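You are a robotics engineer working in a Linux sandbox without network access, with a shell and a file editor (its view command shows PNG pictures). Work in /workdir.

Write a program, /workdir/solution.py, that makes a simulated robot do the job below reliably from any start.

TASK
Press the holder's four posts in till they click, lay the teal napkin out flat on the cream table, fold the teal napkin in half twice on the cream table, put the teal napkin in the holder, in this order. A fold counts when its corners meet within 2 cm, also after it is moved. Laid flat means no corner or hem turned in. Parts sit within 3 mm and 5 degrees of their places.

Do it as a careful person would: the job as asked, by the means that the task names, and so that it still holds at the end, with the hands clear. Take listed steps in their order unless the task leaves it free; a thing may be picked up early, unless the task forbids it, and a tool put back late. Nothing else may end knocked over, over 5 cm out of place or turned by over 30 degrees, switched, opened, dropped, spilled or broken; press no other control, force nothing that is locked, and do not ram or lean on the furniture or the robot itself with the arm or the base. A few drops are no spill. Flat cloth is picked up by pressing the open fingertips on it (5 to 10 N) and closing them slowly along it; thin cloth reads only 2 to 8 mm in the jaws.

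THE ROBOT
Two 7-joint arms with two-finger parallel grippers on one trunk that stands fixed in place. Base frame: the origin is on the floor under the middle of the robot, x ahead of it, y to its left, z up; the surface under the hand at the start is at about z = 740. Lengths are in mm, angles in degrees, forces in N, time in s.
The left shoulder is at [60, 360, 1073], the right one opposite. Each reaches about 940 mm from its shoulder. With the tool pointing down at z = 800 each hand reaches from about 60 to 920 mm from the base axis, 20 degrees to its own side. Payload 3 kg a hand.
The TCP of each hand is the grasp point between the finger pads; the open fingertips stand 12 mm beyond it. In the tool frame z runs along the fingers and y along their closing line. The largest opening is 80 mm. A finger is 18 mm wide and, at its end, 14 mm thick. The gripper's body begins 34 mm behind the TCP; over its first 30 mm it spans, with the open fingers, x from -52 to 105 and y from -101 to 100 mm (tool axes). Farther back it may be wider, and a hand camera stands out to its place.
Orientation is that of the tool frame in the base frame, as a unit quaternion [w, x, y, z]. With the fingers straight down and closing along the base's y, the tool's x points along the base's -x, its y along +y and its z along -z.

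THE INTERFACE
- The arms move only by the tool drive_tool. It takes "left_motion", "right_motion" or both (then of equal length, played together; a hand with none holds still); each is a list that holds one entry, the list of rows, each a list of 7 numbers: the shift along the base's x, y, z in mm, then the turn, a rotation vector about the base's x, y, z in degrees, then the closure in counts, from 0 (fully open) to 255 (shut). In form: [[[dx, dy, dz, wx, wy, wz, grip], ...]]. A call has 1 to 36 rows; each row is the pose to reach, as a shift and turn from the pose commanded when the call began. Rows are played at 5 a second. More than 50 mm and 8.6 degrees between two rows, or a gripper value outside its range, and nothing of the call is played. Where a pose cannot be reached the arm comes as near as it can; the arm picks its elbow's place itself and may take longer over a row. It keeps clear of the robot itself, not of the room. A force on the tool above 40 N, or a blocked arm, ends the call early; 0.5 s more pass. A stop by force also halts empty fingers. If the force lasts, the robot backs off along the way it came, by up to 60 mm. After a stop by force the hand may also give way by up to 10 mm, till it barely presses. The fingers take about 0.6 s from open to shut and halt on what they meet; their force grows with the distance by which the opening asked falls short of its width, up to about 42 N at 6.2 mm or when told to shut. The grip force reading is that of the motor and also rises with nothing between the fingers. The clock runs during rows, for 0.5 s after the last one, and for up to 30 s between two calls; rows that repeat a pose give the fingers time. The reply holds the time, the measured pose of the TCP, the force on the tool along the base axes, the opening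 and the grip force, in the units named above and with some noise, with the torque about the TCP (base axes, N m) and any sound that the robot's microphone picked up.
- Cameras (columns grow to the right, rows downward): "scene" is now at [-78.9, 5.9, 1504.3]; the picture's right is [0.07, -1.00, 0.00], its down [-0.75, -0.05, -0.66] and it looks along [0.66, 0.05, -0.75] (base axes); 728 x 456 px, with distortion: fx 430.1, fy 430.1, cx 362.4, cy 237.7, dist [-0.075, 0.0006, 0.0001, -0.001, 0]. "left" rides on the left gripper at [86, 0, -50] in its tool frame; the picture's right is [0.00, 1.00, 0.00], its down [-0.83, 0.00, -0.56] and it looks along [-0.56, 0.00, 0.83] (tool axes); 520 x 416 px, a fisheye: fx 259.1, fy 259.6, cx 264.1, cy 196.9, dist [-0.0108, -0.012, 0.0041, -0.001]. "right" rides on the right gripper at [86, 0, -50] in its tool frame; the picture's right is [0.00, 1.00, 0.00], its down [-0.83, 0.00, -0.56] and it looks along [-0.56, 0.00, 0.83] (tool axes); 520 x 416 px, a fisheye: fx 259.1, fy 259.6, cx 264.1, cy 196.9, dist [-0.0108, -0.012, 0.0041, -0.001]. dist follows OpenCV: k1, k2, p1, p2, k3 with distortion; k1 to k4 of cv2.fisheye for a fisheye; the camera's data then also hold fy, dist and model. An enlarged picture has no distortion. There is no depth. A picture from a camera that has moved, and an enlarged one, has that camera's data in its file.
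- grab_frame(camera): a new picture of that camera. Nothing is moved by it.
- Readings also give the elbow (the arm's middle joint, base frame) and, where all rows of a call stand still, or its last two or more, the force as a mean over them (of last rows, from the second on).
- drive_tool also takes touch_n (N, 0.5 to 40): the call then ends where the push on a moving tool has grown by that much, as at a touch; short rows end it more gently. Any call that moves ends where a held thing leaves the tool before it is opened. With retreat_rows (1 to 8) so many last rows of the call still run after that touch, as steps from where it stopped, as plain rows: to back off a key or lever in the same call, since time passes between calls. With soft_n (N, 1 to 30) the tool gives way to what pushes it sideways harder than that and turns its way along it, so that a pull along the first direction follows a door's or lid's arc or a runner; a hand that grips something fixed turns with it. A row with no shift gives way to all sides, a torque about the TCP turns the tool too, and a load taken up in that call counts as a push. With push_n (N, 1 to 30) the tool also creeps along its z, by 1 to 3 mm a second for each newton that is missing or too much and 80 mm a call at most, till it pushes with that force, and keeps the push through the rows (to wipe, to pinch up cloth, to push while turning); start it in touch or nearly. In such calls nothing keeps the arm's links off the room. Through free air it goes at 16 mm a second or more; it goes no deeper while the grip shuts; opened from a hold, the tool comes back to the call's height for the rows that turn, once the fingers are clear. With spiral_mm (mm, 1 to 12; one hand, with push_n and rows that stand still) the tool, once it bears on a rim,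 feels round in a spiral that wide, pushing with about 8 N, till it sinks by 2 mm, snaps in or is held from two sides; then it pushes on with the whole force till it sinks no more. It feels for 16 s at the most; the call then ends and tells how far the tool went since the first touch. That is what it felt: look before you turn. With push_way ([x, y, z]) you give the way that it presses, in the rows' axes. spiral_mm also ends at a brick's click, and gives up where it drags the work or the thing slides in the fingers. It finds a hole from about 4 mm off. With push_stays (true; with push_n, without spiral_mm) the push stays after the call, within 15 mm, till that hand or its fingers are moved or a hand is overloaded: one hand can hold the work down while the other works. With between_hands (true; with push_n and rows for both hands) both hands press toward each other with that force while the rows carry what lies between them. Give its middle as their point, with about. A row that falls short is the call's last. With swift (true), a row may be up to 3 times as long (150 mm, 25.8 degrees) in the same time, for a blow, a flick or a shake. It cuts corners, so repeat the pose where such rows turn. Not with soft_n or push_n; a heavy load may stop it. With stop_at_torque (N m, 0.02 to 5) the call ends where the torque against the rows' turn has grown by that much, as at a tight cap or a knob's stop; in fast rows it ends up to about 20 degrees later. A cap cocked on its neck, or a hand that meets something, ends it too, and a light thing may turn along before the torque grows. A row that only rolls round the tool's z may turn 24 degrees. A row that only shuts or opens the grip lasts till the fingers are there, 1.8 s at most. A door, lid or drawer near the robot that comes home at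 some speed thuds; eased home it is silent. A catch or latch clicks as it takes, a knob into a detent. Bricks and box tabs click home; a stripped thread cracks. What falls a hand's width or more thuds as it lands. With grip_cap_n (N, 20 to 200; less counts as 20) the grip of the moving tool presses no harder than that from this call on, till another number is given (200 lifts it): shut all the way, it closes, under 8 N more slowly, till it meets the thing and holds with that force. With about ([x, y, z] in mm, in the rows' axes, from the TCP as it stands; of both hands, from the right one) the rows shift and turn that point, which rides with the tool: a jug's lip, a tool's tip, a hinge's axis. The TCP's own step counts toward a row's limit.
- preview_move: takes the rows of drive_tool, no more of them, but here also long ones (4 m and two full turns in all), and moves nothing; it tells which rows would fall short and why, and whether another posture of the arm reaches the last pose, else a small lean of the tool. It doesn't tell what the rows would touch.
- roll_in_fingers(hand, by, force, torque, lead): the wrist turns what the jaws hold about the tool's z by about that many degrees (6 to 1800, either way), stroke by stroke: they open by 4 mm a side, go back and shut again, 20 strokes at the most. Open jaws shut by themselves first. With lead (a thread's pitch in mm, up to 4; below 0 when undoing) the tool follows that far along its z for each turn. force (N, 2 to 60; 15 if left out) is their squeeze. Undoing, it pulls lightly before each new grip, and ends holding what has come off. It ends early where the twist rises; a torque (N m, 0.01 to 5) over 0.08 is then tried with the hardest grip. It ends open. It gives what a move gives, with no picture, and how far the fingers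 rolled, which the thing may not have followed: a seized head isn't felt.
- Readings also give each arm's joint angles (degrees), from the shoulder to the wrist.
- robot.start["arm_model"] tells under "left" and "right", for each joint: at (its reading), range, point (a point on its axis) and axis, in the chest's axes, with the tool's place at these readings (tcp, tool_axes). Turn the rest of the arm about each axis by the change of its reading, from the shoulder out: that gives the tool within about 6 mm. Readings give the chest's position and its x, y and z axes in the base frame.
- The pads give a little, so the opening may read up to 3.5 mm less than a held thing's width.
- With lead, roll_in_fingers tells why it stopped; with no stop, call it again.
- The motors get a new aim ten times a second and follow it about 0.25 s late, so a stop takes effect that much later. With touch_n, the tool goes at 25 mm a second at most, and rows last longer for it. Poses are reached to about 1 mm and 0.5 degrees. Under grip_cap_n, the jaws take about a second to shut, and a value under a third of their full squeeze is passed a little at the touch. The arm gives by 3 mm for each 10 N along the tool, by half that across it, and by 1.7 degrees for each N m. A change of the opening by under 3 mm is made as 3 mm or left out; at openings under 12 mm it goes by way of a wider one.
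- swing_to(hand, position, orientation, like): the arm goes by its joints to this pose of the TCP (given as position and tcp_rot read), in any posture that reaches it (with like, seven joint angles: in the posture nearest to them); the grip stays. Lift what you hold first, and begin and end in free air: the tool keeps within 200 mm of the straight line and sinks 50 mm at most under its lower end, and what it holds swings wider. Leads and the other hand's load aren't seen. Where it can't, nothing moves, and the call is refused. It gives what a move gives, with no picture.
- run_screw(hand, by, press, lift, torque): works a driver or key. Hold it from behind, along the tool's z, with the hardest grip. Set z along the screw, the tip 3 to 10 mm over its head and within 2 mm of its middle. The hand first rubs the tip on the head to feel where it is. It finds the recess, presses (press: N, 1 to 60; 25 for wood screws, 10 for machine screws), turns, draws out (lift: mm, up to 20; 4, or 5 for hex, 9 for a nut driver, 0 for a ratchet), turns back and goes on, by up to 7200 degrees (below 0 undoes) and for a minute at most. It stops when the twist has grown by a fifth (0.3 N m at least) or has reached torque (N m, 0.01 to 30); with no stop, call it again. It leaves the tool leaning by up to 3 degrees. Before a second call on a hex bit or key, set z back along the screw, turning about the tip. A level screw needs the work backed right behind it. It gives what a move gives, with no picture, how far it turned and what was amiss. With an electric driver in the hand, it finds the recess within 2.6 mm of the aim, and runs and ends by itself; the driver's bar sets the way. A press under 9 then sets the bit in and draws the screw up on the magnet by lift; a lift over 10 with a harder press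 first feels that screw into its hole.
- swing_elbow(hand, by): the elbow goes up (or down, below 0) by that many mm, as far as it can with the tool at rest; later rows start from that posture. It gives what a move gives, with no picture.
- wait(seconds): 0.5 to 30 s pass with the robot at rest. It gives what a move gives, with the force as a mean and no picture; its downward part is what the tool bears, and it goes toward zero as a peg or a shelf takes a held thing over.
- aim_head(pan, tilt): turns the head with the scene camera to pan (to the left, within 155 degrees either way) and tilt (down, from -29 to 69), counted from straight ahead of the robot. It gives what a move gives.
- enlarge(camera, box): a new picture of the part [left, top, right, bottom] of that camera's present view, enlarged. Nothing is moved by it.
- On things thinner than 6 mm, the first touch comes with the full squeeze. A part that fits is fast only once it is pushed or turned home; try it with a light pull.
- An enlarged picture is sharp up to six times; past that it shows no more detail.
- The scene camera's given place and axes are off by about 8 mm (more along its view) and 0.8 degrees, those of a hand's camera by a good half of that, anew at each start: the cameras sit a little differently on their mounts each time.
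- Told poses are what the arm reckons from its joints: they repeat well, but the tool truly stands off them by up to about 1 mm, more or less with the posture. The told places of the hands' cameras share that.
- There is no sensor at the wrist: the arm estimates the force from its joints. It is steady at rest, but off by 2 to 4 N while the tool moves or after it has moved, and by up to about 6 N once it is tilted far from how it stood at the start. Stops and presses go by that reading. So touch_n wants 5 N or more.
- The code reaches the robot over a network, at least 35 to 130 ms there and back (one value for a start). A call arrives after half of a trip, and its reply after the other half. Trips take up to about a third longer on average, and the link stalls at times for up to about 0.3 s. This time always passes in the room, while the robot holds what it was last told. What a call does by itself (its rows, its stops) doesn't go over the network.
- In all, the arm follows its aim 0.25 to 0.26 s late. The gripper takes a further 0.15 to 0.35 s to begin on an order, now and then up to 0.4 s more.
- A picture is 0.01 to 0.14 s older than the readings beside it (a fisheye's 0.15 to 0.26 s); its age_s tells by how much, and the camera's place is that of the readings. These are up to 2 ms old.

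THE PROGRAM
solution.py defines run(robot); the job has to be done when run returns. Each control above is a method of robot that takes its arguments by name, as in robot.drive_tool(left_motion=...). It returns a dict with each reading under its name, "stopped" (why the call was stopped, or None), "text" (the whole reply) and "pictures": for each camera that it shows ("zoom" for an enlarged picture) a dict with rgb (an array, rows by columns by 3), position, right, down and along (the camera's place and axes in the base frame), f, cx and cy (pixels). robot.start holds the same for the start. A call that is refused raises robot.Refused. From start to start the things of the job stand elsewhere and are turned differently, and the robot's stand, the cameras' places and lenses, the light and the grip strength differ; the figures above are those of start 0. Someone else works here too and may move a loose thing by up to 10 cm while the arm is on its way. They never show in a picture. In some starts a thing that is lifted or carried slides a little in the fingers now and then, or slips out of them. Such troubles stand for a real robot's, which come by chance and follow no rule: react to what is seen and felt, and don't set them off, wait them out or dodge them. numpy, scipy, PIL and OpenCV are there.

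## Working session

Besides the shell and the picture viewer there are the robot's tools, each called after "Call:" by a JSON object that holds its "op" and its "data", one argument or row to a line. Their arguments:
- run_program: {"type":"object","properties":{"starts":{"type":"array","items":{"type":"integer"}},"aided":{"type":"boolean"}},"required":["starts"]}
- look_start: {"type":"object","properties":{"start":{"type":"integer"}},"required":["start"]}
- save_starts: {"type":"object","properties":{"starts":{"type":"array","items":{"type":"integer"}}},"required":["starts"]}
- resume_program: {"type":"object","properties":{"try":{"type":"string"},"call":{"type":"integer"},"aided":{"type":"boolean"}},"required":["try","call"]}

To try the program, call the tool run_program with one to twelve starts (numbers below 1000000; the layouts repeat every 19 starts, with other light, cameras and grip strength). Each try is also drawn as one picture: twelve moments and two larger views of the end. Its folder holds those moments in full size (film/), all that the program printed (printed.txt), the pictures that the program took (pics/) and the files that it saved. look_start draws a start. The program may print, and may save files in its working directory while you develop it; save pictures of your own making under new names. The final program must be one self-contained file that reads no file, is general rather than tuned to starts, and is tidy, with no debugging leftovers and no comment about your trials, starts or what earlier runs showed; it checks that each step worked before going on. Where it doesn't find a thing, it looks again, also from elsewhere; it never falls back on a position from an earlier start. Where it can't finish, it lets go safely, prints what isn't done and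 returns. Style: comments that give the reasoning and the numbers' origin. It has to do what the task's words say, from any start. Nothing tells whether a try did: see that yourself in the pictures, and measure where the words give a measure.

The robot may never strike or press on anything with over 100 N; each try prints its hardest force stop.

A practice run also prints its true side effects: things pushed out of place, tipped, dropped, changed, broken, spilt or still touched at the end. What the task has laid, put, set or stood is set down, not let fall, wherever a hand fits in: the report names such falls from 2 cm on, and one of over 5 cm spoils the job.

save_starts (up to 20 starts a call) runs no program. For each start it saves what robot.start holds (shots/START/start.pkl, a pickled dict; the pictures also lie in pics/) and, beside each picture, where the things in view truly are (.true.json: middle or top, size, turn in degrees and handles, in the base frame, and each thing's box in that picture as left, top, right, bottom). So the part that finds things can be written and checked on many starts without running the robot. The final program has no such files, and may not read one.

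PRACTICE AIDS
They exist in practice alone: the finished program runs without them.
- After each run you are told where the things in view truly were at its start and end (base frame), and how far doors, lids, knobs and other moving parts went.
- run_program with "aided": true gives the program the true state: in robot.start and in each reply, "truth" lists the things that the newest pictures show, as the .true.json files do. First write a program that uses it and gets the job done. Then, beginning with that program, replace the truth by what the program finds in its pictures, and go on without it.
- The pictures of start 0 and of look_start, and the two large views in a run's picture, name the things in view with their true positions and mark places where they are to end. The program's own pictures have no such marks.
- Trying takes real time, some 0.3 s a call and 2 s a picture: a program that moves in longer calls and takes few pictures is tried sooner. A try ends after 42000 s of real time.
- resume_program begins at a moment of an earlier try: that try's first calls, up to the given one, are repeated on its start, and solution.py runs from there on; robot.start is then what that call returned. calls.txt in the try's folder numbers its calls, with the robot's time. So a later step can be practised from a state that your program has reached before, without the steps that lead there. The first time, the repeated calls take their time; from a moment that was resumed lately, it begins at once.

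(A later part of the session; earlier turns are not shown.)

```bash
cd /workdir && cat src/b_vision.py src/c_room.py
```

```text
# ---- The things, as measured on them ----
TABLE_SIZE = (690.0, 990.0)
HOLDER_SIDE, HOLDER_Z = 270.0, 758.0
HOLES = 121.0 * np.array([[1, 0], [0, 1], [-1, 0], [0, -1]])   # one in the middle of each side
HOLE_RADIUS = 7.3
BLOCK_SIZE, BLOCK_Z = (200.0, 40.0), 758.0
SEATS = np.array([[-75.0, 0], [-25, 0], [25, 0], [75, 0]])     # the posts' places in the block
POST_RADIUS, POST_LENGTH, POST_FOOT_Z = 7.0, 69.0, 744.0       # block and holder take 14 mm of it
BALL_RADIUS = 7.6                                              # a post ends in a ball at its top
POST_SEEN = 0.35                                               # posts score 0.5 to 0.8, bare table under 0.2
# The cameras' mount errors by the description: degrees, then mm, most along the view.
MOUNT_SPREAD = {camera: share * np.array([0.8, 0.8, 0.8, 8.0, 8.0, 20.0])
                for camera, share in (("scene", 1.0), ("left", 0.6), ("right", 0.6))}


# ---- Finding the rigid things ----

def tints(view, cream=np.zeros(3), blur=0.7):
    """Log red/green, log green/blue and log brightness, each less the table's own value.

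    Ratios hardly change in shadow, and taking the table as zero removes a camera's
    colour cast. In the first, teal is under -0.3, beech near 0.17, the holder near 0.35.
    """
    logs = np.log(cv2.GaussianBlur(view.rgb.astype(np.float32), (0, 0), blur) + 4.0)
    out = np.dstack([logs[..., 0] - logs[..., 1], logs[..., 1] - logs[..., 2], logs[..., 1]])
    return (out - cream).astype(np.float32)


def seen(view, points, margin=4):
    """Which points fall into the picture; a hand camera's own fingers and dark rim are left out."""
    uv = view.project(points)
    inside = np.all((uv > margin) & (uv < view.size - margin), axis=-1)
    if view.picture.get("model") == "fisheye":
        xy = (uv - view.middle) / view.focal
        # The fingertips begin 0.25 rad under the axis; the lens is dark beyond 1.05 rad.
        inside &= (xy[..., 1] < 0.24) & (np.linalg.norm(xy, axis=-1) < 1.0)
    return inside


def cream_of(view, area):
    """The table's tints in this camera: it fills most of that area, so the median is its own."""
    chart = Chart(np.mean(area, 0), 500.0, 8.0)
    grid = chart.grid(TABLE_Z)
    return np.median(view.sample(grid, tints(view))[chart.mask(area) & seen(view, grid)], axis=0)


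def best_rectangle(chart, score, size, angles, rim=0.0):
    """The pose at which a rectangle covers the most score, and its mean score there.

    With a rim, the score in a band that wide round it counts against it.
    """
    best = (-np.inf, None)
    half = math.ceil((math.hypot(*size) / 2 + 1.5 * rim) / chart.step) * chart.step
    stencil = Chart((0, 0), half, chart.step)
    for angle in angles:
        inner = stencil.mask(placed(rectangle(*size), (0, 0, angle)))
        band = stencil.mask(placed(rectangle(size[0] + 2 * rim, size[1] + 2 * rim), (0, 0, angle))) & ~inner
        kernel = inner / inner.sum() - band / max(band.sum(), 1)
        fit = cv2.filter2D(score.astype(np.float32), -1, kernel.astype(np.float32), borderType=cv2.BORDER_CONSTANT)
        _, value, _, cell = cv2.minMaxLoc(fit)
        if value > best[0]:
            best = (value, np.array([*chart.places(cell), angle]))
    return best[1], best[0]


def find_table(view, cream):
    chart = Chart((680.0, 50.0), np.array([560.0, 680.0]), 4.0)
    t = view.sample(chart.grid(TABLE_Z), tints(view, cream, 1.2))
    # The walls are yellower by 0.3, the counter is bluer by 0.12, the table's front is darker.
    top = (np.abs(t[..., 0]) < 0.06) & (t[..., 1] > -0.075) & (t[..., 1] < 0.12) & (t[..., 2] > -0.3)
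    pose, share = best_rectangle(chart, top, TABLE_SIZE, np.arange(-8.0, 8.1, 1.0))
    return pose if share > 0.5 else None


def box_edges(view, feature, pose, size, top_z, reach, light=None):
    """Points (place, side) of a flat box's outline, where the feature falls off outward."""
    corners = placed(rectangle(*size), pose)
    steps = np.arange(-reach, reach + 0.01, 0.25)
    found = []
    for side in range(4):
        a, b = corners[side], corners[(side + 1) % 4]
        out = -left_of(unit(b - a))
        # Where the camera sees the side face, the outline is that face's lower edge. A dark face runs
        # into its shadow there, so with `light` given the step from the top to the face is taken.
        slant = (view.eye[:2] - a) @ out / (view.eye[2] - top_z)
        image, z = (light, top_z) if light is not None and slant > 0.2 else (feature, TABLE_Z if slant > 0 else top_z)
        count = int(dist(a, b) / 4)
        feet = a + np.linspace(0.08, 0.92, count)[:, None] * (b - a)
        lines = feet[:, None] + steps[:, None] * out
        lines = np.dstack([lines, np.full(lines.shape[:2], z)])
        fall = -ndimage.gaussian_filter1d(view.sample(lines, image), 3.0, order=1, mode="nearest")
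        fall = ndimage.uniform_filter1d(fall, 3, axis=0)
        for row, i in enumerate(fall.argmax(1)):
            if 0 < i < len(steps) - 1 and fall[row, i] > 0.012 and seen(view, lines[row, i]):
                found.append((lines[row, i, :2], side))
    return found


def fit_box(view, feature, pose, size, top_z, reaches, slack, light=None):
    """A flat box's pose from its outline, and how many points of each side lie within `slack` of it."""
    for reach in reaches:
        edges = box_edges(view, feature, pose, size, top_z, reach, light)
        if len(edges) < 30:
            return pose, np.zeros(4, int)
        points, sides = np.array([e[0] for e in edges]), np.array([e[1] for e in edges])
        halves = np.where(sides % 2 == 0, size[1], size[0]) / 2

        def misfit(q):
            outward = np.array([heading(q[2] - 90 + 90 * s) for s in range(4)])[sides]
            return np.sum((points - q[:2]) * outward, axis=1) - halves

        pose = optimize.least_squares(misfit, pose, loss="soft_l1", f_scale=slack / 2).x
        fit = optimize.least_squares(misfit, pose, loss="cauchy", f_scale=slack / 2)
        pose = fit.x
    return pose, np.bincount(sides[np.abs(fit.fun) < slack], minlength=4)


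def find_holder(view, cream, table, loaded=False):
    """The holder's pose, or None. Glare gives parts of it the table's tint, so its outline decides.

    With `loaded`, the napkin may cover half of it.
    """
    chart = Chart(table, np.array([370.0, 520.0]), 3.0)
    grid = chart.grid(HOLDER_Z - 5)
    t = tints(view, cream)
    wood = np.clip(np.minimum(t[..., 0] / 0.2, 0.2 - t[..., 2] / 0.4), 0, 1) + loaded * 0.5 * (t[..., 0] < -0.15)
    score = view.sample(grid, wood.astype(np.float32)) * (seen(view, grid) & chart.mask(placed(rectangle(*TABLE_SIZE), table)))
    pose, share = best_rectangle(chart, score, (HOLDER_SIDE,) * 2, np.arange(-45.0, 45.0, 2.0), 20.0)
    if share < 0.3:
        return None
    outline = np.clip((t[..., 0] - 0.6 * t[..., 2]) / 0.5, 0, 1) * (t[..., 0] > -0.1)
    pose, counts = fit_box(view, outline, pose, (HOLDER_SIDE,) * 2, HOLDER_Z, (28.0, 12.0, 8.0), 4.0, t[..., 2])
    log("   holder", pose, round(share, 2), counts)  # DEV
    return pose if min(counts[0] + counts[2], counts[1] + counts[3]) >= 20 else None


def find_hole(view, guess, reach):
    """The middle of the dark hole within `reach` of a guess, or None."""
    if not seen(view, at(guess, HOLDER_Z), 12):
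        return None
    chart = Chart(guess, reach + 15.0, 0.5)
    light = np.log(view.sample(chart.grid(HOLDER_Z)).astype(np.float32).mean(2) + 6.0)
    radius = np.hypot(*(np.indices((51, 51)) - 25)) * chart.step
    disc, ring = radius < HOLE_RADIUS - 1, (radius > HOLE_RADIUS + 1.5) & (radius < 12.5)
    contrast = cv2.filter2D(light, -1, (ring / ring.sum() - disc / disc.sum()).astype(np.float32))
    contrast[np.linalg.norm(chart.grid(0)[..., :2] - guess[:2], axis=-1) > reach] = 0
    _, value, _, cell = cv2.minMaxLoc(contrast)
    if value < 0.25:
        return None
    # The rim is where it gets lighter outward; a circle through it is not misled by a shiny bottom.
    spokes = np.array([heading(a) for a in range(0, 360, 12)])
    steps = np.arange(3.0, 11.6, 0.25)
    rays = chart.places(cell) + spokes[:, None] * steps[:, None]
    profile = view.sample(np.dstack([rays, np.full(rays.shape[:2], HOLDER_Z)]), view.rgb.astype(np.float32)).mean(2)
    rim = rays[np.arange(len(spokes)), ndimage.gaussian_filter1d(profile, 3.0, order=1, mode="nearest").argmax(1)]
    fit = optimize.least_squares(lambda c: np.linalg.norm(rim - c[:2], axis=1) - c[2],
                                 [*chart.places(cell), HOLE_RADIUS], loss="cauchy", f_scale=0.4)
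    return fit.x[:2] if abs(fit.x[2] - HOLE_RADIUS) < 1.3 and np.median(np.abs(fit.fun)) < 0.7 else None


def holes_in(view, holder):
    """{number: place} of the holes that this view shows; nothing unless three or more form the holder's pattern."""
    found = {k: find_hole(view, guess, 15.0) for k, guess in enumerate(placed(HOLES, holder))}
    found = {k: place for k, place in found.items() if place is not None}
    if len(found) < 3:
        return {}
    # As complex numbers the places are shift + turn * pattern; a camera's error changes the scale a little.
    pattern = np.c_[np.ones(len(found)), HOLES[list(found)] @ [1, 1j]]
    places = np.array(list(found.values())) @ [1, 1j]
    misfit = pattern @ np.linalg.lstsq(pattern, places, rcond=None)[0] - places
    return found if np.abs(misfit).max() < 2.5 else {}


def fit_mounts(sightings, holder):
    """The cameras' mount errors and the holder's pose from (camera, picture, hole, pixel) sightings."""
    cameras = sorted({s[0] for s in sightings})

    def misfit(x):
        holes = placed(HOLES, x[:3])
        errors = {c: x[3 + 6 * i:9 + 6 * i] for i, c in enumerate(cameras)}
        # The told poses are good to about 0.7 mm, which weighs the holes against the spreads.
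        out = [(View(picture, errors[c]).on_level(pixel, HOLDER_Z)[0] - holes[k]) / 0.7
               for c, picture, k, pixel in sightings]
        return np.concatenate(out + [errors[c] / MOUNT_SPREAD[c] for c in cameras])

    fit = optimize.least_squares(misfit, np.r_[holder, np.zeros(6 * len(cameras))], loss="soft_l1", f_scale=2.0)
    log("   mounts", {c: fit.x[3 + 6 * i:9 + 6 * i] for i, c in enumerate(cameras)}, "rms", round(0.7 * np.sqrt(np.mean(fit.fun[:2 * len(sightings)] ** 2)), 2), "n", len(sightings), "holder", fit.x[:3])  # DEV
    return {c: fit.x[3 + 6 * i:9 + 6 * i] for i, c in enumerate(cameras)}, fit.x[:3]


def post_contrast(view, colours, feet, axes, sunk=0.0):
    """How well posts with these feet and axes (n by 3) fit the picture, `sunk` deep in a hole.

    One score each for the two sides, the ball and the foot: beech inside, another colour outside.
    """
    def units(v):
        return v / np.linalg.norm(v, axis=-1, keepdims=True)

    sight = units(feet + POST_LENGTH / 2 * axes - view.eye)
    across = units(np.cross(axes, sight))
    over = np.cross(sight, across)
    rim = np.cross(axes, across) * np.where(np.sum(axes * sight, 1, keepdims=True) < 0, 1, -1)
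    arc = np.array([heading(a) for a in np.linspace(20, 160, 10)])
    # Each mark: its place along the axis, across it, over it and on the foot's rim; its way out across and over.
    marks = np.array([(t, side * POST_RADIUS, 0, 0, side, 0) for side in (-1, 1) for t in np.linspace(sunk + 2, 52, 10)]
                     + [(POST_LENGTH - BALL_RADIUS, BALL_RADIUS * c, BALL_RADIUS * s, 0, c, s) for c, s in arc]
                     + [(sunk, POST_RADIUS * c, 0, POST_RADIUS * s, 0.5 * c, -1) for c, s in arc])
    places = feet[:, None] + marks[:, :4] @ np.stack([axes, across, over, rim], 1)
    outward = units(marks[:, 4:] @ np.stack([across, over], 1))
    inside, outside = (view.sample(places + s * outward, colours) for s in (-1.2, 1.2))
    step = np.linalg.norm((inside - outside) * [3, 3, 1], axis=-1)
    step = step / (step + 0.5) * np.clip(inside[..., 0] / 0.1, 0, 1) * seen(view, places)
    return step.reshape(-1, 4, 10).mean(2)


def find_upright_post(view, cream, guess, foot_z, reach):
    """The place of the upright post that fits best within `reach` of a guess, and its score."""
    colours, sunk = tints(view, cream), HOLDER_Z - foot_z if foot_z > TABLE_Z else 0.0
    place, best = np.asarray(guess[:2], float), []
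    # The last word is the foot's: the camera's mount was measured at that distance, not at the ball's.
    for half, step, parts in ((reach, 1.0, [0, 1, 2, 3]), (3.0, 0.25, [0, 1, 3])):
        feet = Chart(place, half, step).grid(foot_z).reshape(-1, 3)
        score = post_contrast(view, colours, feet, np.tile(UP, (len(feet), 1)), sunk)[:, parts].prod(1)
        place = feet[score.argmax(), :2]
        best.append(score.max() ** (1 / len(parts)))
    log("   post", place, "score", np.round(best, 2).tolist())  # DEV
    return place, best[0]


def yellowness(colours):
    """How much yellower than the table a colour is for its brightness: lit beech 0.15 to 0.25, all else under 0."""
    return colours[..., 1] + 0.55 * np.minimum(colours[..., 2], 0)


def find_lying_post(view, cream, guess, level):
    """The pose (middle, angle from foot to ball) of the post lying near a guessed one, and its score."""
    colours, pose = tints(view, cream), guess
    for half, step, turns in ((18.0, 1.5, range(-12, 13, 4)), (2.0, 0.5, range(-3, 4))):
        middles = Chart(pose, half, step).grid(level + POST_RADIUS).reshape(-1, 3)
        angles = [pose[2] + turn + flip for turn in turns for flip in (0, 180)]
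        axes = [np.tile(at(heading(angle), 0), (len(middles), 1)) for angle in angles]
        score = np.array([post_contrast(view, colours, middles - POST_LENGTH / 2 * a, a).prod(1) for a in axes])
        i, k = np.unravel_index(score.argmax(), score.shape)
        pose = np.r_[middles[k, :2], angles[i]]
    strip = placed(np.dstack(np.meshgrid(np.arange(-30, 30.1, 0.5), np.arange(-7, 7.1, 0.5))), pose)
    strip = view.sample(np.dstack([strip, np.full(strip.shape[:2], level + POST_RADIUS)]), colours)
    # The ball's end is the one with the neck, a crease 12 mm in from the end.
    crease = np.linalg.norm(ndimage.gaussian_filter(strip, (2, 2, 0), order=(0, 2, 0)).mean(0), axis=-1)
    if crease[9:27].max() > crease[-27:-9].max():
        pose[2] += 180
    log("   lying", pose, round(score.max() ** 0.25, 2), "crease", round(crease[9:27].max() * 1000, 1), round(crease[-27:-9].max() * 1000, 1), "yellow", round(float(np.median(yellowness(strip))), 2))  # DEV
    return pose, score.max() ** 0.25 * (np.median(yellowness(strip)) > 0.05)


def find_beech_bar(view, cream, table, known):
    """The pose of the post-sized patch of beech outside the known things (sets of points), or None."""
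    chart = Chart(table, np.array([345.0, 495.0]), 2.0)
    grid = chart.grid(TABLE_Z + 12)
    score = np.clip(yellowness(view.sample(grid, tints(view, cream))) / 0.1 - 0.3, 0, 1)
    score *= seen(view, grid) & chart.mask(placed(rectangle(TABLE_SIZE[0] - 24, TABLE_SIZE[1] - 30), table))
    for points in known:
        shade = view.eye + (points - view.eye) * (grid[0, 0, 2] - view.eye[2]) / (points[:, 2:] - view.eye[2])
< truncated lines 263-323 >
...np.array([u, left_of(u)]).T
        return min(TABLE_SIZE[0] / 2 - own[:, 0].max(), TABLE_SIZE[1] / 2 - np.abs(own[:, 1]).max())

    def leeway(self, pose, jaws):
        """How far hand and fingers stay from the standing posts and from the holder's and the block's rims.

        These all rise from the table, so where a pose is clear, the way straight down to it is clear too.
        """
        posts = [*placed(HOLES, self.holder)[list(self.seated)], *placed(SEATS, self.block)[list(set(self.in_block))]]
        balls = [(*post, z, BALL_RADIUS) for post in posts
                 for z in np.linspace(HOLDER_Z, POST_FOOT_Z + POST_LENGTH - BALL_RADIUS, 7)]
        # The rims count from 4 mm under their tops, so that fingers may stand on those.
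        boxes = placed(rectangle(HOLDER_SIDE, HOLDER_SIDE), self.holder), placed(rectangle(*BLOCK_SIZE), self.block)
        rims = np.vstack([np.linspace(box, np.roll(box, 1, 0), 30).reshape(-1, 2) for box in boxes])
        balls = np.vstack(balls + [np.c_[rims, np.tile([HOLDER_Z - 4, 0.0], (len(rims), 1))]])
        own = (balls[:, :3] - pose.p) @ pose.rot
        span = np.array([FINGER[0] / 2, jaws / 2 + FINGER[1] + 1])
        return min(np.min(np.linalg.norm(own - np.clip(own, low, high), axis=1) - balls[:, 3])
                   for low, high in HAND_BOXES + [(at(-span, -34), at(span, TIP))])

    def clear(self, hand, pose, jaws):
        """Whether a hand may stand there: within reach, off the walls, and 3 mm off the rigid things."""
        return (reaches(hand, pose) and self.wall_gap(pose) > 0
                and (pose.p[2] > TRAVEL_Z or self.leeway(pose, jaws) > 3))

    def pose_at(self, hand, p, prefer=None, turns=range(-180, 181, 5), tilts=(0,), spare=0.0):
        """A pose at p that reach and walls allow, turned and tilted as little as may be; or None."""
        prefer = bearing(hand, p) if prefer is None else prefer
        for tilt in tilts:
            poses = [tilted(p, prefer + turn, tilt) for turn in turns]
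            poses = [pose for pose in poses if reaches(hand, pose, spare) and self.wall_gap(pose) > -10]
            if poses:
                return min(poses, key=lambda pose: abs(pose.yaw - prefer) - 4 * min(self.wall_gap(pose), 10))
        return None

    def travel(self, hand, goal, height=TRAVEL_Z, **options):
        """Up, across and down to a pose. False if the hand was stopped or fell short."""
        start = self.rig.pose(hand)
        way = [goal]
        if goal.p[2] < height:
            way.insert(0, goal.at_height(height))
        if start.p[2] < height - 3:
            way.insert(0, start.at_height(height))
        if dist(start.p[:2], goal.p[:2]) < 25 and abs(start.yaw - goal.yaw) < 10:
            way = [goal]
        reply = self.rig.follow({hand: way}, **options)
        self.mind_elbow(hand)
        return not reply["stopped"] and dist(self.rig.pose(hand).p, goal.p) < 8

    def mind_elbow(self, hand):
        """Untwists the left arm when its elbow, some 70 mm thick, strays toward the wall."""
        if hand == "left" and self.rig.now["left_elbow"][1] > self.table[1] + TABLE_SIZE[1] / 2 - 115:
            pose, joints = self.rig.pose(hand), list(self.rig.now["left_joint angles"])
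            joints[0], joints[2] = -bearing(hand, pose.p), 0.0
            self.rig.swing(hand, pose, joints)

    def park(self, hands=HANDS):
        """Takes the hands out of the head's view; by the joints, which also resets the elbows."""
        away = {h: self.rig.pose(h) for h in hands if dist(self.rig.pose(h).p, PARK[h].p) > 10}
        # Such a swing may sink by 50 mm.
        low = {h: pose.at_height(TRAVEL_Z + 55) for h, pose in away.items() if pose.p[2] < TRAVEL_Z + 50}
        if low:
            self.rig.go(low)
        for hand in away:
            self.rig.swing(hand, PARK[hand], PARK_JOINTS)

    def settle(self, hand, goal):
        """Takes out the millimetre or two by which a long move ends off its goal."""
        for _ in range(3):
            if dist(self.rig.pose(hand).p, goal.p) > 0.5:
                self.rig.go({hand: goal}, rest=1)

    # -- looking --

    def look_from(self, aim):
        """The head's view with that pan and tilt."""
        if dist(self.rig.now["head pan, tilt"], aim) > 1:
            self.rig.note(self.rig.robot.aim_head(pan=aim[0], tilt=aim[1]))
        return self.look("scene")

    def look_closely(self, outline):
        """An enlarged view from the head of that outline on the table."""
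        return self.rig.enlarge(self.look("scene"), [at(p, TABLE_Z) for p in outline])

    def look(self, camera):
        view = self.rig.look(camera)
        if camera not in self.cream:
            # Before the table is found: the part ahead of the robot that any table it works at covers.
            area = (placed(rectangle(450, 750), (675, 75, 0)) if self.table is None
                    else placed(rectangle(*TABLE_SIZE), self.table))
            self.cream[camera] = cream_of(view, area)
        return view

    def find_things(self):
        """Table, holder and block from the head's camera, turning the head if one is missing."""
        for aim in HEAD_AIMS:
            view, cream = self.look_from(aim), self.cream["scene"]
            table = find_table(view, cream)
            holder = None if table is None else find_holder(view, cream, table)
            block = None if holder is None else find_block(view, cream, table, holder)
            if block is not None:
                self.table, self.holder, self.block = table, holder, block
                return view
        raise Trouble("the table, the holder or the posts' block was not found")

    def survey(self):
        """Finds the things, and the cameras' mount errors from the holder's holes seen from several sides."""
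        self.park()
        scene = self.find_things()
        sightings = []

        def sight(camera, view):
            holder = find_holder(view, self.cream[camera], self.table)
            if holder is not None:
                holder[2] = self.holder[2] + wrap(holder[2] - self.holder[2], 90)
                if dist(holder[:2], self.holder[:2]) < 60:
                    sightings.extend((camera, view.picture, k, view.project(at(place, HOLDER_Z)))
                                     for k, place in holes_in(view, holder).items())

        sight("scene", self.rig.enlarge(scene, [at(p, HOLDER_Z) for p in placed(rectangle(400, 400), self.holder)]))
        for hand in HANDS:
            away = heading(bearing(hand, self.holder))
            short = max(0.0, dist(self.holder[:2], SHOULDER[hand][:2]) - 720)
            spot = self.holder[:2] - away * short
            spot[1] = max(spot[1], self.table[1] - TABLE_SIZE[1] / 2 + 150)
            for turn, z in ((40, 950), (-35, 1000), (-115, 1000)):
                self.travel(hand, Pose(at(spot, z), angle_of(away) + turn * SIDE[hand], away * min(short / 8, 15)), rest=1)
                sight(hand, self.look(hand))
            self.park([hand])
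        if min(sum(s[0] == camera for s in sightings) for camera in self.rig.mount) < 3:
            return False
        mounts, holder = fit_mounts(sightings, self.holder)
        self.rig.mount.update(mounts)
        self.find_things()
        if dist(holder[:2], self.holder[:2]) < 8:
            self.holder = holder
        return True

    def refind_holder(self):
        """The holder's pose anew from the head, with its holes keeping their numbers."""
        self.park()
        for aim, loaded in itertools.product(HEAD_AIMS, (False, True)):
            holder = find_holder(self.look_from(aim), self.cream["scene"], self.table, loaded)
            if holder is not None:
                self.holder = np.r_[holder[:2], self.holder[2] + wrap(holder[2] - self.holder[2], 90)]
                return
        raise Trouble("the holder is no longer to be seen")

    def refind_block(self):
        """The block's pose anew from the head, unless the closer look before still agrees with that."""
        self.park()
        block = find_block(self.look_from(HEAD_AIMS[0]), self.cream["scene"], self.table, self.holder)
        if block is not None and dist(block[:2], self.block[:2]) > 18:
            self.block = np.r_[block[:2], self.block[2] + wrap(block[2] - self.block[2], 180)]

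    def grip_post(self, hand, pose, foot_z):
        """Shuts the jaws on the upright post near that pose, after a last look; False if it isn't there."""
        self.travel(hand, pose.at_height(foot_z + POST_LENGTH + 47), opening=POST_JAWS, rest=1)
        place, score = find_upright_post(self.look(hand), self.cream[hand], pose.p, foot_z, 16.0)
        if score < POST_SEEN:
            return False
        pose = Pose(at(place, pose.p[2]), pose.yaw, pose.lean)
        above = pose.at_height(foot_z + POST_LENGTH + TIP + 6)
        self.rig.go({hand: above})
        self.settle(hand, above)
        self.rig.go({hand: pose}, touch_n=8)
        if self.rig.pose(hand).p[2] < above.p[2] - 15:     # past the post's top, so it is between the fingers
            self.settle(hand, pose)
            self.rig.set_jaws([hand], 0.0, rows=2)
        log("  grip", hand, pose, "w", self.rig.width(hand), "t", self.rig.now["time_s"])  # DEV
        if not self.holds_post(hand):
            self.let_go_post(hand)
        return self.holds_post(hand)

    def holds_post(self, hand):
        return abs(self.rig.width(hand) - 2 * POST_RADIUS) < 3.0

    def let_go_post(self, hand):
        self.rig.set_jaws([hand], POST_JAWS, rows=3)
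        self.rig.go({hand: self.rig.pose(hand).at_height(TRAVEL_Z)}, speed=150)

    def slide_holder(self, goal, near=10.0, square=5.0):
        """Slides the holder by a seated post to within `near` mm and `square` degrees of a pose."""
        for _ in range(6):
            self.refind_holder()
            self.home = self.holder if self.home is None else self.home
            log("  slide: holder", self.holder, "goal", goal, devtruth(self.rig, "napkin holder"), "t", self.rig.now["time_s"])  # DEV
            if dist(self.holder[:2], goal[:2]) < near and abs(self.holder[2] - goal[2]) < square:
                return True
            move = next(filter(None, (self.holder_move(hand, self.holder + part * (goal - self.holder))
                                      for part in (1.0, 0.5) for hand in HANDS[::-1])), None)
            if move is None:
                return False
            hand, start, end = move
            if self.grip_post(hand, start, POST_FOOT_Z):
                self.rig.go({hand: end}, speed=60)
                log("    slid", start, end, self.rig.force(hand), self.rig.now[hand + "_ft_torque"])  # DEV
                self.let_go_post(hand)
        return False

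    def holder_move(self, hand, goal):
        """(hand, pose at a post, pose at that post's goal), or None.

        A round post turns in the jaws under about 0.25 N m, so the one is taken about which the
        table's friction has the least moment: in line with the shift, or off it to suit the turn.
        """
        shift, turn = goal[:2] - self.holder[:2], goal[2] - self.holder[2]
        spin = 103.0 ** 2 * math.radians(turn)      # friction acts 103 mm from such a square's middle on average

        def moment(k):
            arms = [placed(HOLES[k], pose) - pose[:2] for pose in (self.holder, goal)]
            return max(abs(spin - left_of(arm) @ shift) for arm in arms)

        for k in sorted(self.seated, key=moment):
            here, there = (at(placed(HOLES[k], pose), HOLDER_GRIP_Z) for pose in (self.holder, goal))
            for swing in sorted(range(-100, 101, 10), key=abs):
                yaw = bearing(hand, here) + swing - turn / 2
                ends = Pose(here, yaw), Pose(there, yaw + turn)
                if all(reaches(hand, pose, 5.0) and self.wall_gap(pose) > 5 for pose in ends):
                    return (hand, *ends)
        return None

    def sight_block(self):
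        """Takes the block's exact pose from close by, True if it could; if it has been moved, the head finds it again."""
        for _ in range(3):
            spot = at(self.block, 915.0)
            spot[1] = min(spot[1], self.table[1] + TABLE_SIZE[1] / 2 - 115)
            spot[:2] = within_reach("left", spot, 750.0)
            along = wrap(self.block[2], 180)
            pose = self.pose_at("left", spot, along, tilts=(0, -15))
            if pose is not None and self.travel("left", pose, rest=1):
                view, cream = self.look("left"), self.cream["left"]
                rough = find_block(view, cream, self.table, self.holder)
                if rough is not None:
                    rough[2] = self.block[2] + wrap(rough[2] - self.block[2], 180)
                    exact = refine_block(view, cream, rough)
                    near = dist(rough[:2], self.block[:2]) < 40
                    self.block = rough if exact is None else exact
                    if exact is not None and near:
                        return True
                    continue
            self.refind_block()
        return False

    def teal_on_table(self, view, camera, chart):
        """The chart's cells where this view shows the napkin."""
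        teal = view.sample(chart.grid(TABLE_Z + 1), tints(view, self.cream[camera]))[..., 0] < -0.15
        return teal & seen(view, chart.grid(TABLE_Z)) & chart.mask(placed(rectangle(*TABLE_SIZE), self.table))

    def level_at(self, p):
        """The height of what lies under a place: the holder's top or the table's."""
        outline = placed(rectangle(HOLDER_SIDE, HOLDER_SIDE), self.holder).astype(np.float32)
        return HOLDER_Z if cv2.pointPolygonTest(outline, (float(p[0]), float(p[1])), False) > 0 else TABLE_Z

    def open_spot(self, radius):
        """A place that both hands reach, with bare table for up to that radius round it."""
        chart = Chart(self.table, np.array([360.0, 510.0]), 5.0)
        bare = (chart.mask(placed(rectangle(*TABLE_SIZE), self.table))
                & ~chart.mask(placed(rectangle(HOLDER_SIDE, HOLDER_SIDE), self.holder))
                & ~chart.mask(placed(rectangle(*BLOCK_SIZE), self.block))
                & ~self.teal_on_table(self.look("scene"), "scene", chart))
        space, places = ndimage.distance_transform_edt(bare) * chart.step, chart.grid(0)[..., :2]
        for hand in HANDS:
            span = np.linalg.norm(places - SHOULDER[hand][:2], axis=-1)
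            space[(span > 740) | (span < 430)] = 0
        score = np.minimum(space, radius) - 0.02 * np.linalg.norm(places - self.holder[:2], axis=-1)
        return places[np.unravel_index(score.argmax(), score.shape)]


def within_reach(hand, p, radius):
    """The level place nearest to p that lies within that radius of the hand's shoulder."""
    out = np.asarray(p[:2]) - SHOULDER[hand][:2]
    return SHOULDER[hand][:2] + unit(out) * min(np.linalg.norm(out), radius)
```

```bash
cd /workdir && cat src/d_posts.py
```

```text
# ---- Step 1: the posts ----

POST_HOLD = 41.0    # the TCP above a held post's foot: the post's top stays 6 mm under the palm
STRAIGHT_DOWN = [0.0, 0.0, -1.0]
SIGHT = 45.0        # with a held post's foot so high over a hole, the camera sees the hole past it
PECK = 4.0          # aiming so far under a rim presses on it with 13 N, as the arm gives 3 mm for 10 N
ENTERED = 3.2       # a foot that sinks so far is past the bevel of 2 mm; the catch is 10 mm down
# A hole takes a foot within 1 mm. Places to try, along and across the hand; a post can only swivel along it.
PECKS = ((-1.5, 0), (1.5, 0), (0, 1.3), (0, -1.3), (-3, 0), (3, 0))
LOOSE_SEEN = 0.5    # where no post is known to be: true ones score from 0.6, edges of other things under 0.5


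class Posts:
    """Takes the posts from their block and presses them into the holder."""

    def __init__(self, room):
        self.room, self.rig = room, room.rig
        room.in_block = [0, 1, 2, 3] * 2    # each seat is tried twice
        self.loose = False                  # whether a post is out of the block and in no hand
        self.stood = None                   # where that post was stood, if it was
        self.fumbles = 0                    # how often a lying post has not been got hold of
        self.uncovered = False              # whether the napkin has been moved away for the present post
        self.chance = np.random.default_rng(0)
        self.clicks = 0                     # the clicks heard before the present post
        self.offset = None                  # the TCP from a hole as seen, with the held post in it (hand's axes)

    def pose_over(self, hand, place, z, tilt=0.0, spare=0.0):
        """The pose that has a held post's foot at that place and height, or None."""
        return self.room.pose_at(hand, at(place, z + POST_HOLD), tilts=(tilt,), spare=spare)

    def lift(self, hand):
        self.rig.go({hand: self.rig.pose(hand).moved(22 * UP)}, speed=50)
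        self.rig.go({hand: self.rig.pose(hand).at_height(TRAVEL_Z)})

    def crosswise(self, hand, pose):
        """That pose turned a quarter round the vertical, or None if the hand has no room for it."""
        return self.room.pose_at(hand, pose.p, pose.yaw, (90, -90), (pose.tilt,))

    def regrip_crosswise(self, hand, pose):
        """Lets go of the standing post and shuts on it from a quarter turn away, which centres it both ways."""
        pose = self.crosswise(hand, pose) or pose
        self.rig.set_jaws([hand], POST_JAWS, rows=3)
        self.rig.go({hand: pose}, speed=60, rest=1)
        self.room.settle(hand, pose)
        self.rig.set_jaws([hand], 0.0, rows=3)

    def sight_hole(self, hand, pose):
        """Where the hand's camera puts the hole under that pose, or None."""
        self.room.travel(hand, pose.at_height(HOLDER_Z + POST_HOLD + SIGHT), rest=2)
        return find_hole(self.room.look(hand), pose.p[:2], 14.0)

    def doubt_seats(self):
        """Has the seats that were thought to be empty tried once more."""
        self.room.in_block += [k for k in range(4) if k not in self.room.in_block]

    def take_from_block(self):
        """Takes the farthest post with the left hand, which may tilt for those close to its shoulder."""
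        if not self.room.in_block:      # one has been knocked out of it
            self.loose = True
            return None
        if not (self.room.sight_block() or self.uncover() and self.room.sight_block()):
            raise Trouble("the posts' block could not be made out")
        places = placed(SEATS, self.room.block)
        seat = max(self.room.in_block, key=lambda k: dist(places[k], SHOULDER["left"][:2]))
        # Within 55 degrees of crosswise, the fingers pass between the neighbours.
        pose = self.room.pose_at("left", at(places[seat], POST_FOOT_Z + POST_HOLD), wrap(self.room.block[2], 180),
                                 range(-55, 56, 5), (0, -10, -20, -30))
        if pose is None:
            raise Trouble("a post in the block is out of reach")
        self.room.in_block.remove(seat)
        if not self.room.grip_post("left", pose, POST_FOOT_Z):
            if self.uncover(placed(SEATS, self.room.block), 40.0):
                self.doubt_seats()
            return None
        self.room.in_block = [k for k in self.room.in_block if k != seat]
        # The seat is a hole at the holder's height, and this is where the hand stands with the post in it.
        # Measuring that takes out both the camera's error and the post's place in the jaws.
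        pose = self.rig.pose("left")
        self.rig.go({"left": pose.moved(22 * UP)}, speed=50)
        hole = self.sight_hole("left", pose)
        self.offset = None if hole is None else placed(pose.p[:2] - hole, (0, 0, -pose.yaw))
        log("  seat offset", self.offset)  # DEV
        return "left"

    def take_upright(self, place, foot_z, hole):
        """Takes a post that stands free, if it can with a hand that reaches the hole."""
        for hand in sorted(HANDS, key=lambda h: not self.reached_by(h, hole)):
            pose = self.room.pose_at(hand, at(place, foot_z + POST_HOLD + 1), tilts=(0, 15, -20))
            if pose is not None:
                self.room.park([OTHER[hand]])
                if not self.room.grip_post(hand, pose, foot_z):
                    return None
                if foot_z == self.room.level_at(place):
                    self.regrip_crosswise(hand, self.rig.pose(hand))
                self.lift(hand)
                return hand
        return None

    def lying_grips(self, post, level, offsets, turns, tilts, jaws):
        """(hand, pose) of the clear grips on a lying post, the plainest first.

        Offsets are along and across the post, turns count from its direction; some chance varies a second try.
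        """
        grips = []
        for hand, offset, turn, tilt in itertools.product(HANDS, offsets, turns, tilts):
            place = at(placed(offset, post), level + dip(tilt) + 1.5)
            middle = bearing(hand, place) + np.mean(ROLL_RANGE[hand])
            pose = tilted(place, middle + wrap(post[2] + turn - middle), tilt)
            if self.room.clear(hand, pose, jaws) and reaches(hand, pose.at_height(TRAVEL_Z)):
                cost = abs(wrap(turn, 90)) + abs(tilt) + 0.5 * np.linalg.norm(offset) - min(self.room.leeway(pose, jaws), 10)
                grips.append((cost + 10 * self.fumbles * self.chance.random(), hand, pose))
        return [grip[1:] for grip in sorted(grips, key=lambda grip: grip[0])]

    def grip_lying(self, hand, pose, jaws, width):
        """Comes straight down to that pose and shuts the jaws; True if they then read that width."""
        self.room.park([OTHER[hand]])
        self.room.travel(hand, pose.at_height(TRAVEL_Z), opening=jaws)
        self.rig.go({hand: pose.at_height(HOLDER_Z + 85)}, speed=100)     # the fingers are still over any post
        self.room.settle(hand, pose.at_height(HOLDER_Z + 85))
        self.rig.go({hand: pose}, touch_n=8)
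        if self.rig.pose(hand).p[2] < pose.p[2] + 4:
            self.rig.set_jaws([hand], 0.0, rows=3)
        log("  lying grip", hand, pose, self.rig.pose(hand), self.rig.width(hand))  # DEV
        if abs(self.rig.width(hand) - width) < 4.0:
            return True
        self.fumbles += 1
        self.rig.set_jaws([hand], jaws, rows=3)
        self.rig.go({hand: self.rig.pose(hand).at_height(TRAVEL_Z)}, speed=150)
        return False

    def free_lying(self, post, level):
        """Lays a post that lies hemmed in on open table, or else slides the holder away from it."""
        room, tilts = self.room, (0, 12, -15, -28, -40)
        spot = room.open_spot(90.0)
        # Across it anywhere; or, where it lies along a rim, from end to end.
        for offsets, turns, jaws, width in (
                ([(0, 0), (-12, 0), (12, 0), (-24, 0), (24, 0)], (0, 25, -25, 180, 155, -155), POST_JAWS, 2 * POST_RADIUS),
                ([(0, 0), (0, 5.5), (0, -5.5)], (90, -90), FULL_OPEN, POST_LENGTH)):
            for hand, pose in self.lying_grips(post, level, offsets, turns, tilts, jaws):
                down = room.pose_at(hand, at(spot, pose.p[2] - level + TABLE_Z + 1), pose.yaw, tilts=(pose.tilt,))
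                if down is None:
                    continue
                if self.grip_lying(hand, pose, jaws, width):
                    self.lift(hand)
                    room.travel(hand, down.moved(30 * UP))
                    self.rig.go({hand: down}, touch_n=7)
                    self.rig.set_jaws([hand], jaws, rows=6)
                    self.rig.go({hand: self.rig.pose(hand).at_height(TRAVEL_Z)}, speed=100)
                return
        self.fumbles += 1
        if room.seated and level == TABLE_Z:
            room.slide_holder(room.holder + at(60 * unit(room.holder[:2] - post[:2]), 0), 20, 20)

    def take_lying(self, post, level):
        """One hand takes a lying post by its foot and offers the ball to the other, which is returned."""
        # The ball must point away from the camera, where the hand's body is short.
        grips = self.lying_grips(post, level, [(12.0 - POST_LENGTH / 2, 0.0)], range(-30, 31, 10), (0, 12, -15, -28), POST_JAWS)
        if not grips or self.fumbles % 3 == 2:
            self.fumbles += bool(grips)
            return self.free_lying(post, level)
        giver, pose = grips[0]
        taker = OTHER[giver]
        if not self.grip_lying(giver, pose, POST_JAWS, 2 * POST_RADIUS):
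            return None
        self.lift(giver)
        # Each hand leans by 45 degrees, and their jaws cross, so that the second pair sets the post straight.
        toward = np.array([0.0, -SIDE[giver]])
        offer = tilted(at((self.room.table[0] - 100, 0.0), 930.0), angle_of(toward), pose.tilt + 45)
        if not self.room.travel(giver, Pose(offer.p, offer.yaw, pose.tilt * toward)):
            return giver
        self.rig.go({giver: offer}, rest=1)
        self.room.settle(giver, offer)
        along, under = unit(at(toward, 1)), unit(at(toward, -1))
        take = Pose(offer.p + (pose.p[2] - level - POST_RADIUS) * under + (POST_HOLD + 5 - 12) * along, 0.0, -45 * toward)
        self.rig.go({taker: take.moved(90 * along)}, opening=POST_JAWS)
        self.room.settle(taker, take.moved(90 * along))
        self.rig.go({taker: take}, speed=60, rest=1)
        self.room.settle(taker, take)
        self.rig.set_jaws([taker], 0.0, rows=3)
        log("  handover", offer, take, self.rig.pose(taker), self.rig.width(giver), self.rig.width(taker), self.rig.force(taker))  # DEV
        holder = taker if self.room.holds_post(taker) else giver
        self.rig.set_jaws([OTHER[holder]], POST_JAWS)
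        self.rig.go({giver: offer.moved(-70 * along), taker: take.moved(70 * along)})
        self.rig.go({h: Pose(self.rig.pose(h).p + [0, 80 * SIDE[h], 0], self.rig.pose(h).yaw) for h in HANDS})
        self.room.park([OTHER[holder]])
        return holder

    def views_of_table(self):
        """The head's view, and then the hands' views behind what hides things from it."""
        table = self.room.table
        self.room.park()
        yield "scene", self.room.look_closely(placed(rectangle(*TABLE_SIZE), table))
        for hand in HANDS:
            for spot in ((120, 300), (120, 60), (-150, 250)):
                self.room.park([OTHER[hand]])
                place = within_reach(hand, placed(spot * np.array([1, SIDE[hand]]), table), 720.0)
                pose = self.room.pose_at(hand, at(place, 1000.0), tilts=(0, -20))
                if pose is not None and self.room.travel(hand, pose, rest=1):
                    yield hand, self.room.look(hand)

    def examine(self, view, bar):
        """A close look at a patch of beech: (score, lying or not, pose or place, height of what bears it), or None."""
        room = self.room
        # Seen from its side, a lying post shows which end is the ball, and an upright one shows as such.
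        hand = min(HANDS, key=lambda h: abs(dist(bar[:2], SHOULDER[h][:2]) - 550))
        side = bearing(hand, bar) + wrap(bar[2] + 90 - bearing(hand, bar), 180)
        pose = room.pose_at(hand, at(within_reach(hand, bar, 760.0), HOLDER_Z + 120), side, tilts=(0, -20))
        room.park([OTHER[hand]])
        if pose is None or not room.travel(hand, pose, rest=1):
            return None
        close, cream, holes, fits = room.look(hand), room.cream[hand], placed(HOLES, room.holder), []
        for level in (TABLE_Z, HOLDER_Z):
            middle = view.on_level(view.project(at(bar, TABLE_Z + 12)), level + POST_RADIUS)[0]
            post, score = find_lying_post(close, cream, np.r_[middle, bar[2]], level)
            if room.level_at(post) == level:
                fits.append((score, True, post, level))
            for z in (level,) if level == TABLE_Z else (level, level - 10):     # on the holder or in a hole
                place, score = find_upright_post(close, cream, middle + 25 * unit(view.eye[:2] - middle), z, 24.0)
                nearest = min(range(4), key=lambda k: dist(place, holes[k]))
                if dist(place, holes[nearest]) < 25 and nearest in room.seated:
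                    continue
                if room.level_at(place) == level and (dist(place, holes[nearest]) < 5) == (z < level):
                    fits.append((score, False, place, z))
        log("  examine", bar, fits, devtruth(self.rig, "beech post"))  # DEV
        return max(fits, key=lambda fit: fit[0], default=None)

    def seek(self):
        """The post that is neither in the block nor in the holder, as `examine` gives it; or None."""
        room = self.room
        stake = [at(p, z) for p in rectangle(16, 16) for z in (HOLDER_Z, POST_FOOT_Z + POST_LENGTH + 2)]
        known = [stake + at(placed(HOLES[k], room.holder), 0) for k in room.seated]
        known += [stake + at(placed(SEATS[k], room.block), 0) for k in set(room.in_block)]
        known += [np.array([at(p, z) for p in placed(rectangle(*BLOCK_SIZE), room.block) for z in (TABLE_Z, BLOCK_Z)])]
        for camera, view in self.views_of_table():
            for _ in range(2):
                bar = find_beech_bar(view, room.cream[camera], room.table, known)
                if bar is None:
                    break
                if self.uncover([bar[:2]], 0.0):
                    return self.seek()
                found = self.examine(view, bar)
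                if found and found[0] > LOOSE_SEEN:
                    return found
                known.append(np.array([at(p, TABLE_Z + 12) for p in placed(rectangle(60, 12), bar)]))
        return self.seek() if self.uncover() else None

    def uncover(self, places=None, margin=0.0):
        """Takes the napkin away if it lies at any of those places, or wherever it lies; once for each post."""
        if self.uncovered:
            return False
        self.room.park()
        outline = Outline(self.room.look_from(HEAD_AIMS[0]), self.room.cream["scene"], self.room.table, TABLE_Z + 10)
        if not outline.found or places is not None and max(map(outline.depth, places)) < -margin:
            return False
        self.uncovered = True
        Hands(self.room).heap_aside(outline, [] if places is None else places)
        self.rig.wait(4)    # a post may be rolling off it
        self.room.refind_block()
        return True

    def take_loose(self, hole):
        """Takes the post that was stood for the other hand, or seeks one that has fallen or been moved."""
        stood, self.stood, self.offset = self.stood, None, None
        if stood is not None:
            return self.take_upright(stood, TABLE_Z, hole)
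        room = self.room
        self.rig.wait(6)    # a fallen post rolls on for some seconds
        room.refind_holder()
        room.refind_block()
        found = self.seek()
        if found is None:   # it is not on the table, so it may have dropped back into its seat
            self.loose = False
            self.doubt_seats()
            return None
        _, lying, post, level = found
        if lying and self.uncover(placed(rectangle(POST_LENGTH, 30.0), post), 10.0):
            return None
        return self.take_lying(post, level) if lying else self.take_upright(post, level, hole)

    def push_down(self, hand, force):
        """Pushes straight down with shut jaws till the hand sinks no more, and returns the TCP's height."""
        for _ in range(5):
            self.rig.set_jaws([hand], 0.0, rest=4, push_n=force, push_way=STRAIGHT_DOWN)
            log("  push", force, self.rig.pose(hand), self.rig.force(hand), "t", self.rig.now["time_s"])  # DEV
            if self.rig.force(hand)[2] > 0.8 * force:
                break
        return self.rig.pose(hand).p[2]

    def peck(self, hand, pose):
        """Sets the held post down at that pose, lets it sink if it will, and returns the TCP's height.

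        Rubbing it along, or pressing for long, would swivel it in the jaws.
        """
        over = pose.moved(3 * UP)
        self.rig.follow({hand: [self.rig.pose(hand).at_height(over.p[2] + PECK), over]}, speed=40, rest=1)
        self.room.settle(hand, over)
        aim = over.p[2]
        for step in (3 + PECK, 2.5, 2.5):
            self.rig.go({hand: self.rig.pose(hand).moved(-step * UP)}, speed=15)
            aim -= step
            if self.rig.pose(hand).p[2] - aim > 0.8 * PECK:
                break
        log("  peck", pose, self.rig.pose(hand).p, self.rig.force(hand), "t", self.rig.now["time_s"])  # DEV
        return self.rig.pose(hand).p[2]

    def bear(self, hand, pose):
        """Lowers the held post onto what it should just touch at that pose, and returns the TCP's height.

        It feels its way from 30 mm up, since the post may have slid down in the fingers.
        """
        self.rig.go({hand: pose.moved(30 * UP)}, rest=1)
        for _ in range(3):
            if not self.rig.go({hand: pose.moved(5 * UP)}, touch_n=7)["stopped"]:
                break
            level = self.rig.pose(hand).p[2]
            if self.peck(hand, pose.at_height(level)) > level - ENTERED:    # else the touch was a false one
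                return self.rig.pose(hand).p[2]
        return self.peck(hand, pose)

    def stand(self, hand):
        """Stands the held post on open table and leaves it."""
        spot = self.room.open_spot(80.0)
        pose = self.pose_over(hand, spot, TABLE_Z, self.rig.pose(hand).tilt) or self.pose_over(hand, spot, TABLE_Z)
        self.room.travel(hand, pose.moved(30 * UP))
        if self.room.holds_post(hand):
            self.bear(hand, pose)
            self.stood = spot
        self.room.let_go_post(hand)

    def aim(self, hand, pose):
        """The pose that has the held post's foot at the mouth of the hole near that pose, or None."""
        for _ in range(2):      # the second look is from straight above it, as at the block
            hole = self.sight_hole(hand, pose)
            if hole is None:
                return None
            pose = Pose(at(hole, pose.p[2]), pose.yaw, pose.lean)
        offset, turned = self.offset, self.crosswise(hand, pose)
        if offset is None:
            # The camera's error turns with the hand, so a second look from a quarter turn away shows it.
            other = turned and self.sight_hole(hand, turned)
            swing = np.array([placed(np.eye(2), (0, 0, p.yaw)).T for p in (pose, turned or pose)])
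            offset = np.zeros(2) if other is None else np.linalg.solve(swing[0] - swing[1], other - hole)
        log("  aim", hand, hole, offset, self.offset is None, [t for t in devtruth(self.rig, "beech post") if t[0][2] > 800], self.rig.pose(hand))  # DEV
        return Pose(at(placed(offset, (*hole, pose.yaw)), pose.p[2]), pose.yaw, pose.lean)

    def set_in(self, hand, pose):
        """Feels for the hole round that pose; True once the foot has gone in."""
        rim = self.bear(hand, pose)
        if rim < pose.p[2] - ENTERED:
            return True
        for spot in PECKS:
            if self.clicked() or not self.room.holds_post(hand):
                break
            if self.peck(hand, Pose(at(placed(spot, (*pose.p[:2], pose.yaw)), rim), pose.yaw, pose.lean)) < rim - ENTERED:
                return True
        return False

    def clicked(self):
        """Whether a catch has been heard to take since the last post was seated."""
        return self.rig.clicks > self.clicks

    def press_home(self, hand):
        """Presses the post that has entered a hole till it clicks."""
        for _ in range(3):
            if self.clicked() or not self.room.holds_post(hand):
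                return
            self.push_down(hand, 12)    # down to the catch
            grip = self.rig.pose(hand)
            if self.clicked():
                return
            # The hard push goes on the ball: in a grip the post would jam, as the arm gives sideways.
            home = Pose(at(grip.p, POST_FOOT_Z + POST_LENGTH + TIP), grip.yaw)
            self.rig.set_jaws([hand], POST_JAWS, rows=3)
            self.rig.follow({hand: [grip.at_height(home.p[2] + 16), home.moved(16 * UP)]}, speed=100)
            self.rig.set_jaws([hand], 0.0)
            self.rig.go({hand: home.moved(-3 * UP)}, touch_n=7)
            if self.rig.pose(hand).p[2] > home.p[2] - 2:    # else there is no post under the fingers
                self.push_down(hand, 30)
            self.rig.go({hand: home.moved(16 * UP)}, speed=100)
            if not self.clicked():      # it is wedged aslant
                self.rig.set_jaws([hand], POST_JAWS)
                self.rig.go({hand: grip}, touch_n=8)
                self.regrip_crosswise(hand, self.rig.pose(hand))

    def insert(self, hand, hole):
        """Presses the held post into that hole; True once it has clicked."""
        self.clicks = self.rig.clicks
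        for _ in range(2):
            pose = self.pose_over(hand, placed(HOLES[hole], self.room.holder), HOLDER_Z, self.rig.pose(hand).tilt)
            if pose is None or not self.room.holds_post(hand):
                return False
            pose = self.aim(hand, pose)
            if pose is None:
                self.room.refind_holder()
                continue
            if self.room.holds_post(hand) and self.set_in(hand, pose):
                self.press_home(hand)
            if self.clicked():
                self.room.let_go_post(hand)
                self.room.seated.add(hole)
                self.fumbles, self.uncovered = 0, False
            else:
                self.lift(hand)
            break
        return self.clicked()

    def reached_by(self, hand, hole, tilt=0.0):
        place = placed(HOLES[hole], self.room.holder)
        return all(self.pose_over(hand, place, HOLDER_Z + lift, t, spare=5.0) for lift in (0, 60) for t in (0.0, tilt))

    def next_hole(self):
        """An empty hole within reach; if there is none, the holder is drawn nearer."""
        for _ in range(3):
            empty = sorted(set(range(4)) - self.room.seated,
                           key=lambda k: -dist(placed(HOLES[k], self.room.holder), SHOULDER["left"][:2]))
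            for hand in HANDS:
                for hole in empty:
                    if self.reached_by(hand, hole):
                        return hole
            # 620 mm from the shoulder, every hole lies within the 765 that a hand reaches upright.
            self.room.slide_holder(np.r_[within_reach("right", self.room.holder, 620.0), self.room.holder[2]], 20, 20)
        raise Trouble("a hole of the holder is out of reach")

    def run(self):
        for _ in range(28):     # a post takes one round, two if it changes hands, more if it slips
            hole = self.next_hole()
            hand = self.take_loose(hole) if self.loose else self.take_from_block()
            if hand is None:
                continue
            self.loose = not (self.reached_by(hand, hole, self.rig.pose(hand).tilt) and self.insert(hand, hole))
            if len(self.room.seated) == 4:
                self.room.in_block = []
                return
            if self.loose and self.room.holds_post(hand):
                self.stand(hand)
            if not self.loose and hand == "right":
                self.room.park([hand])
        raise Trouble("a post was lost or would not go in")
```

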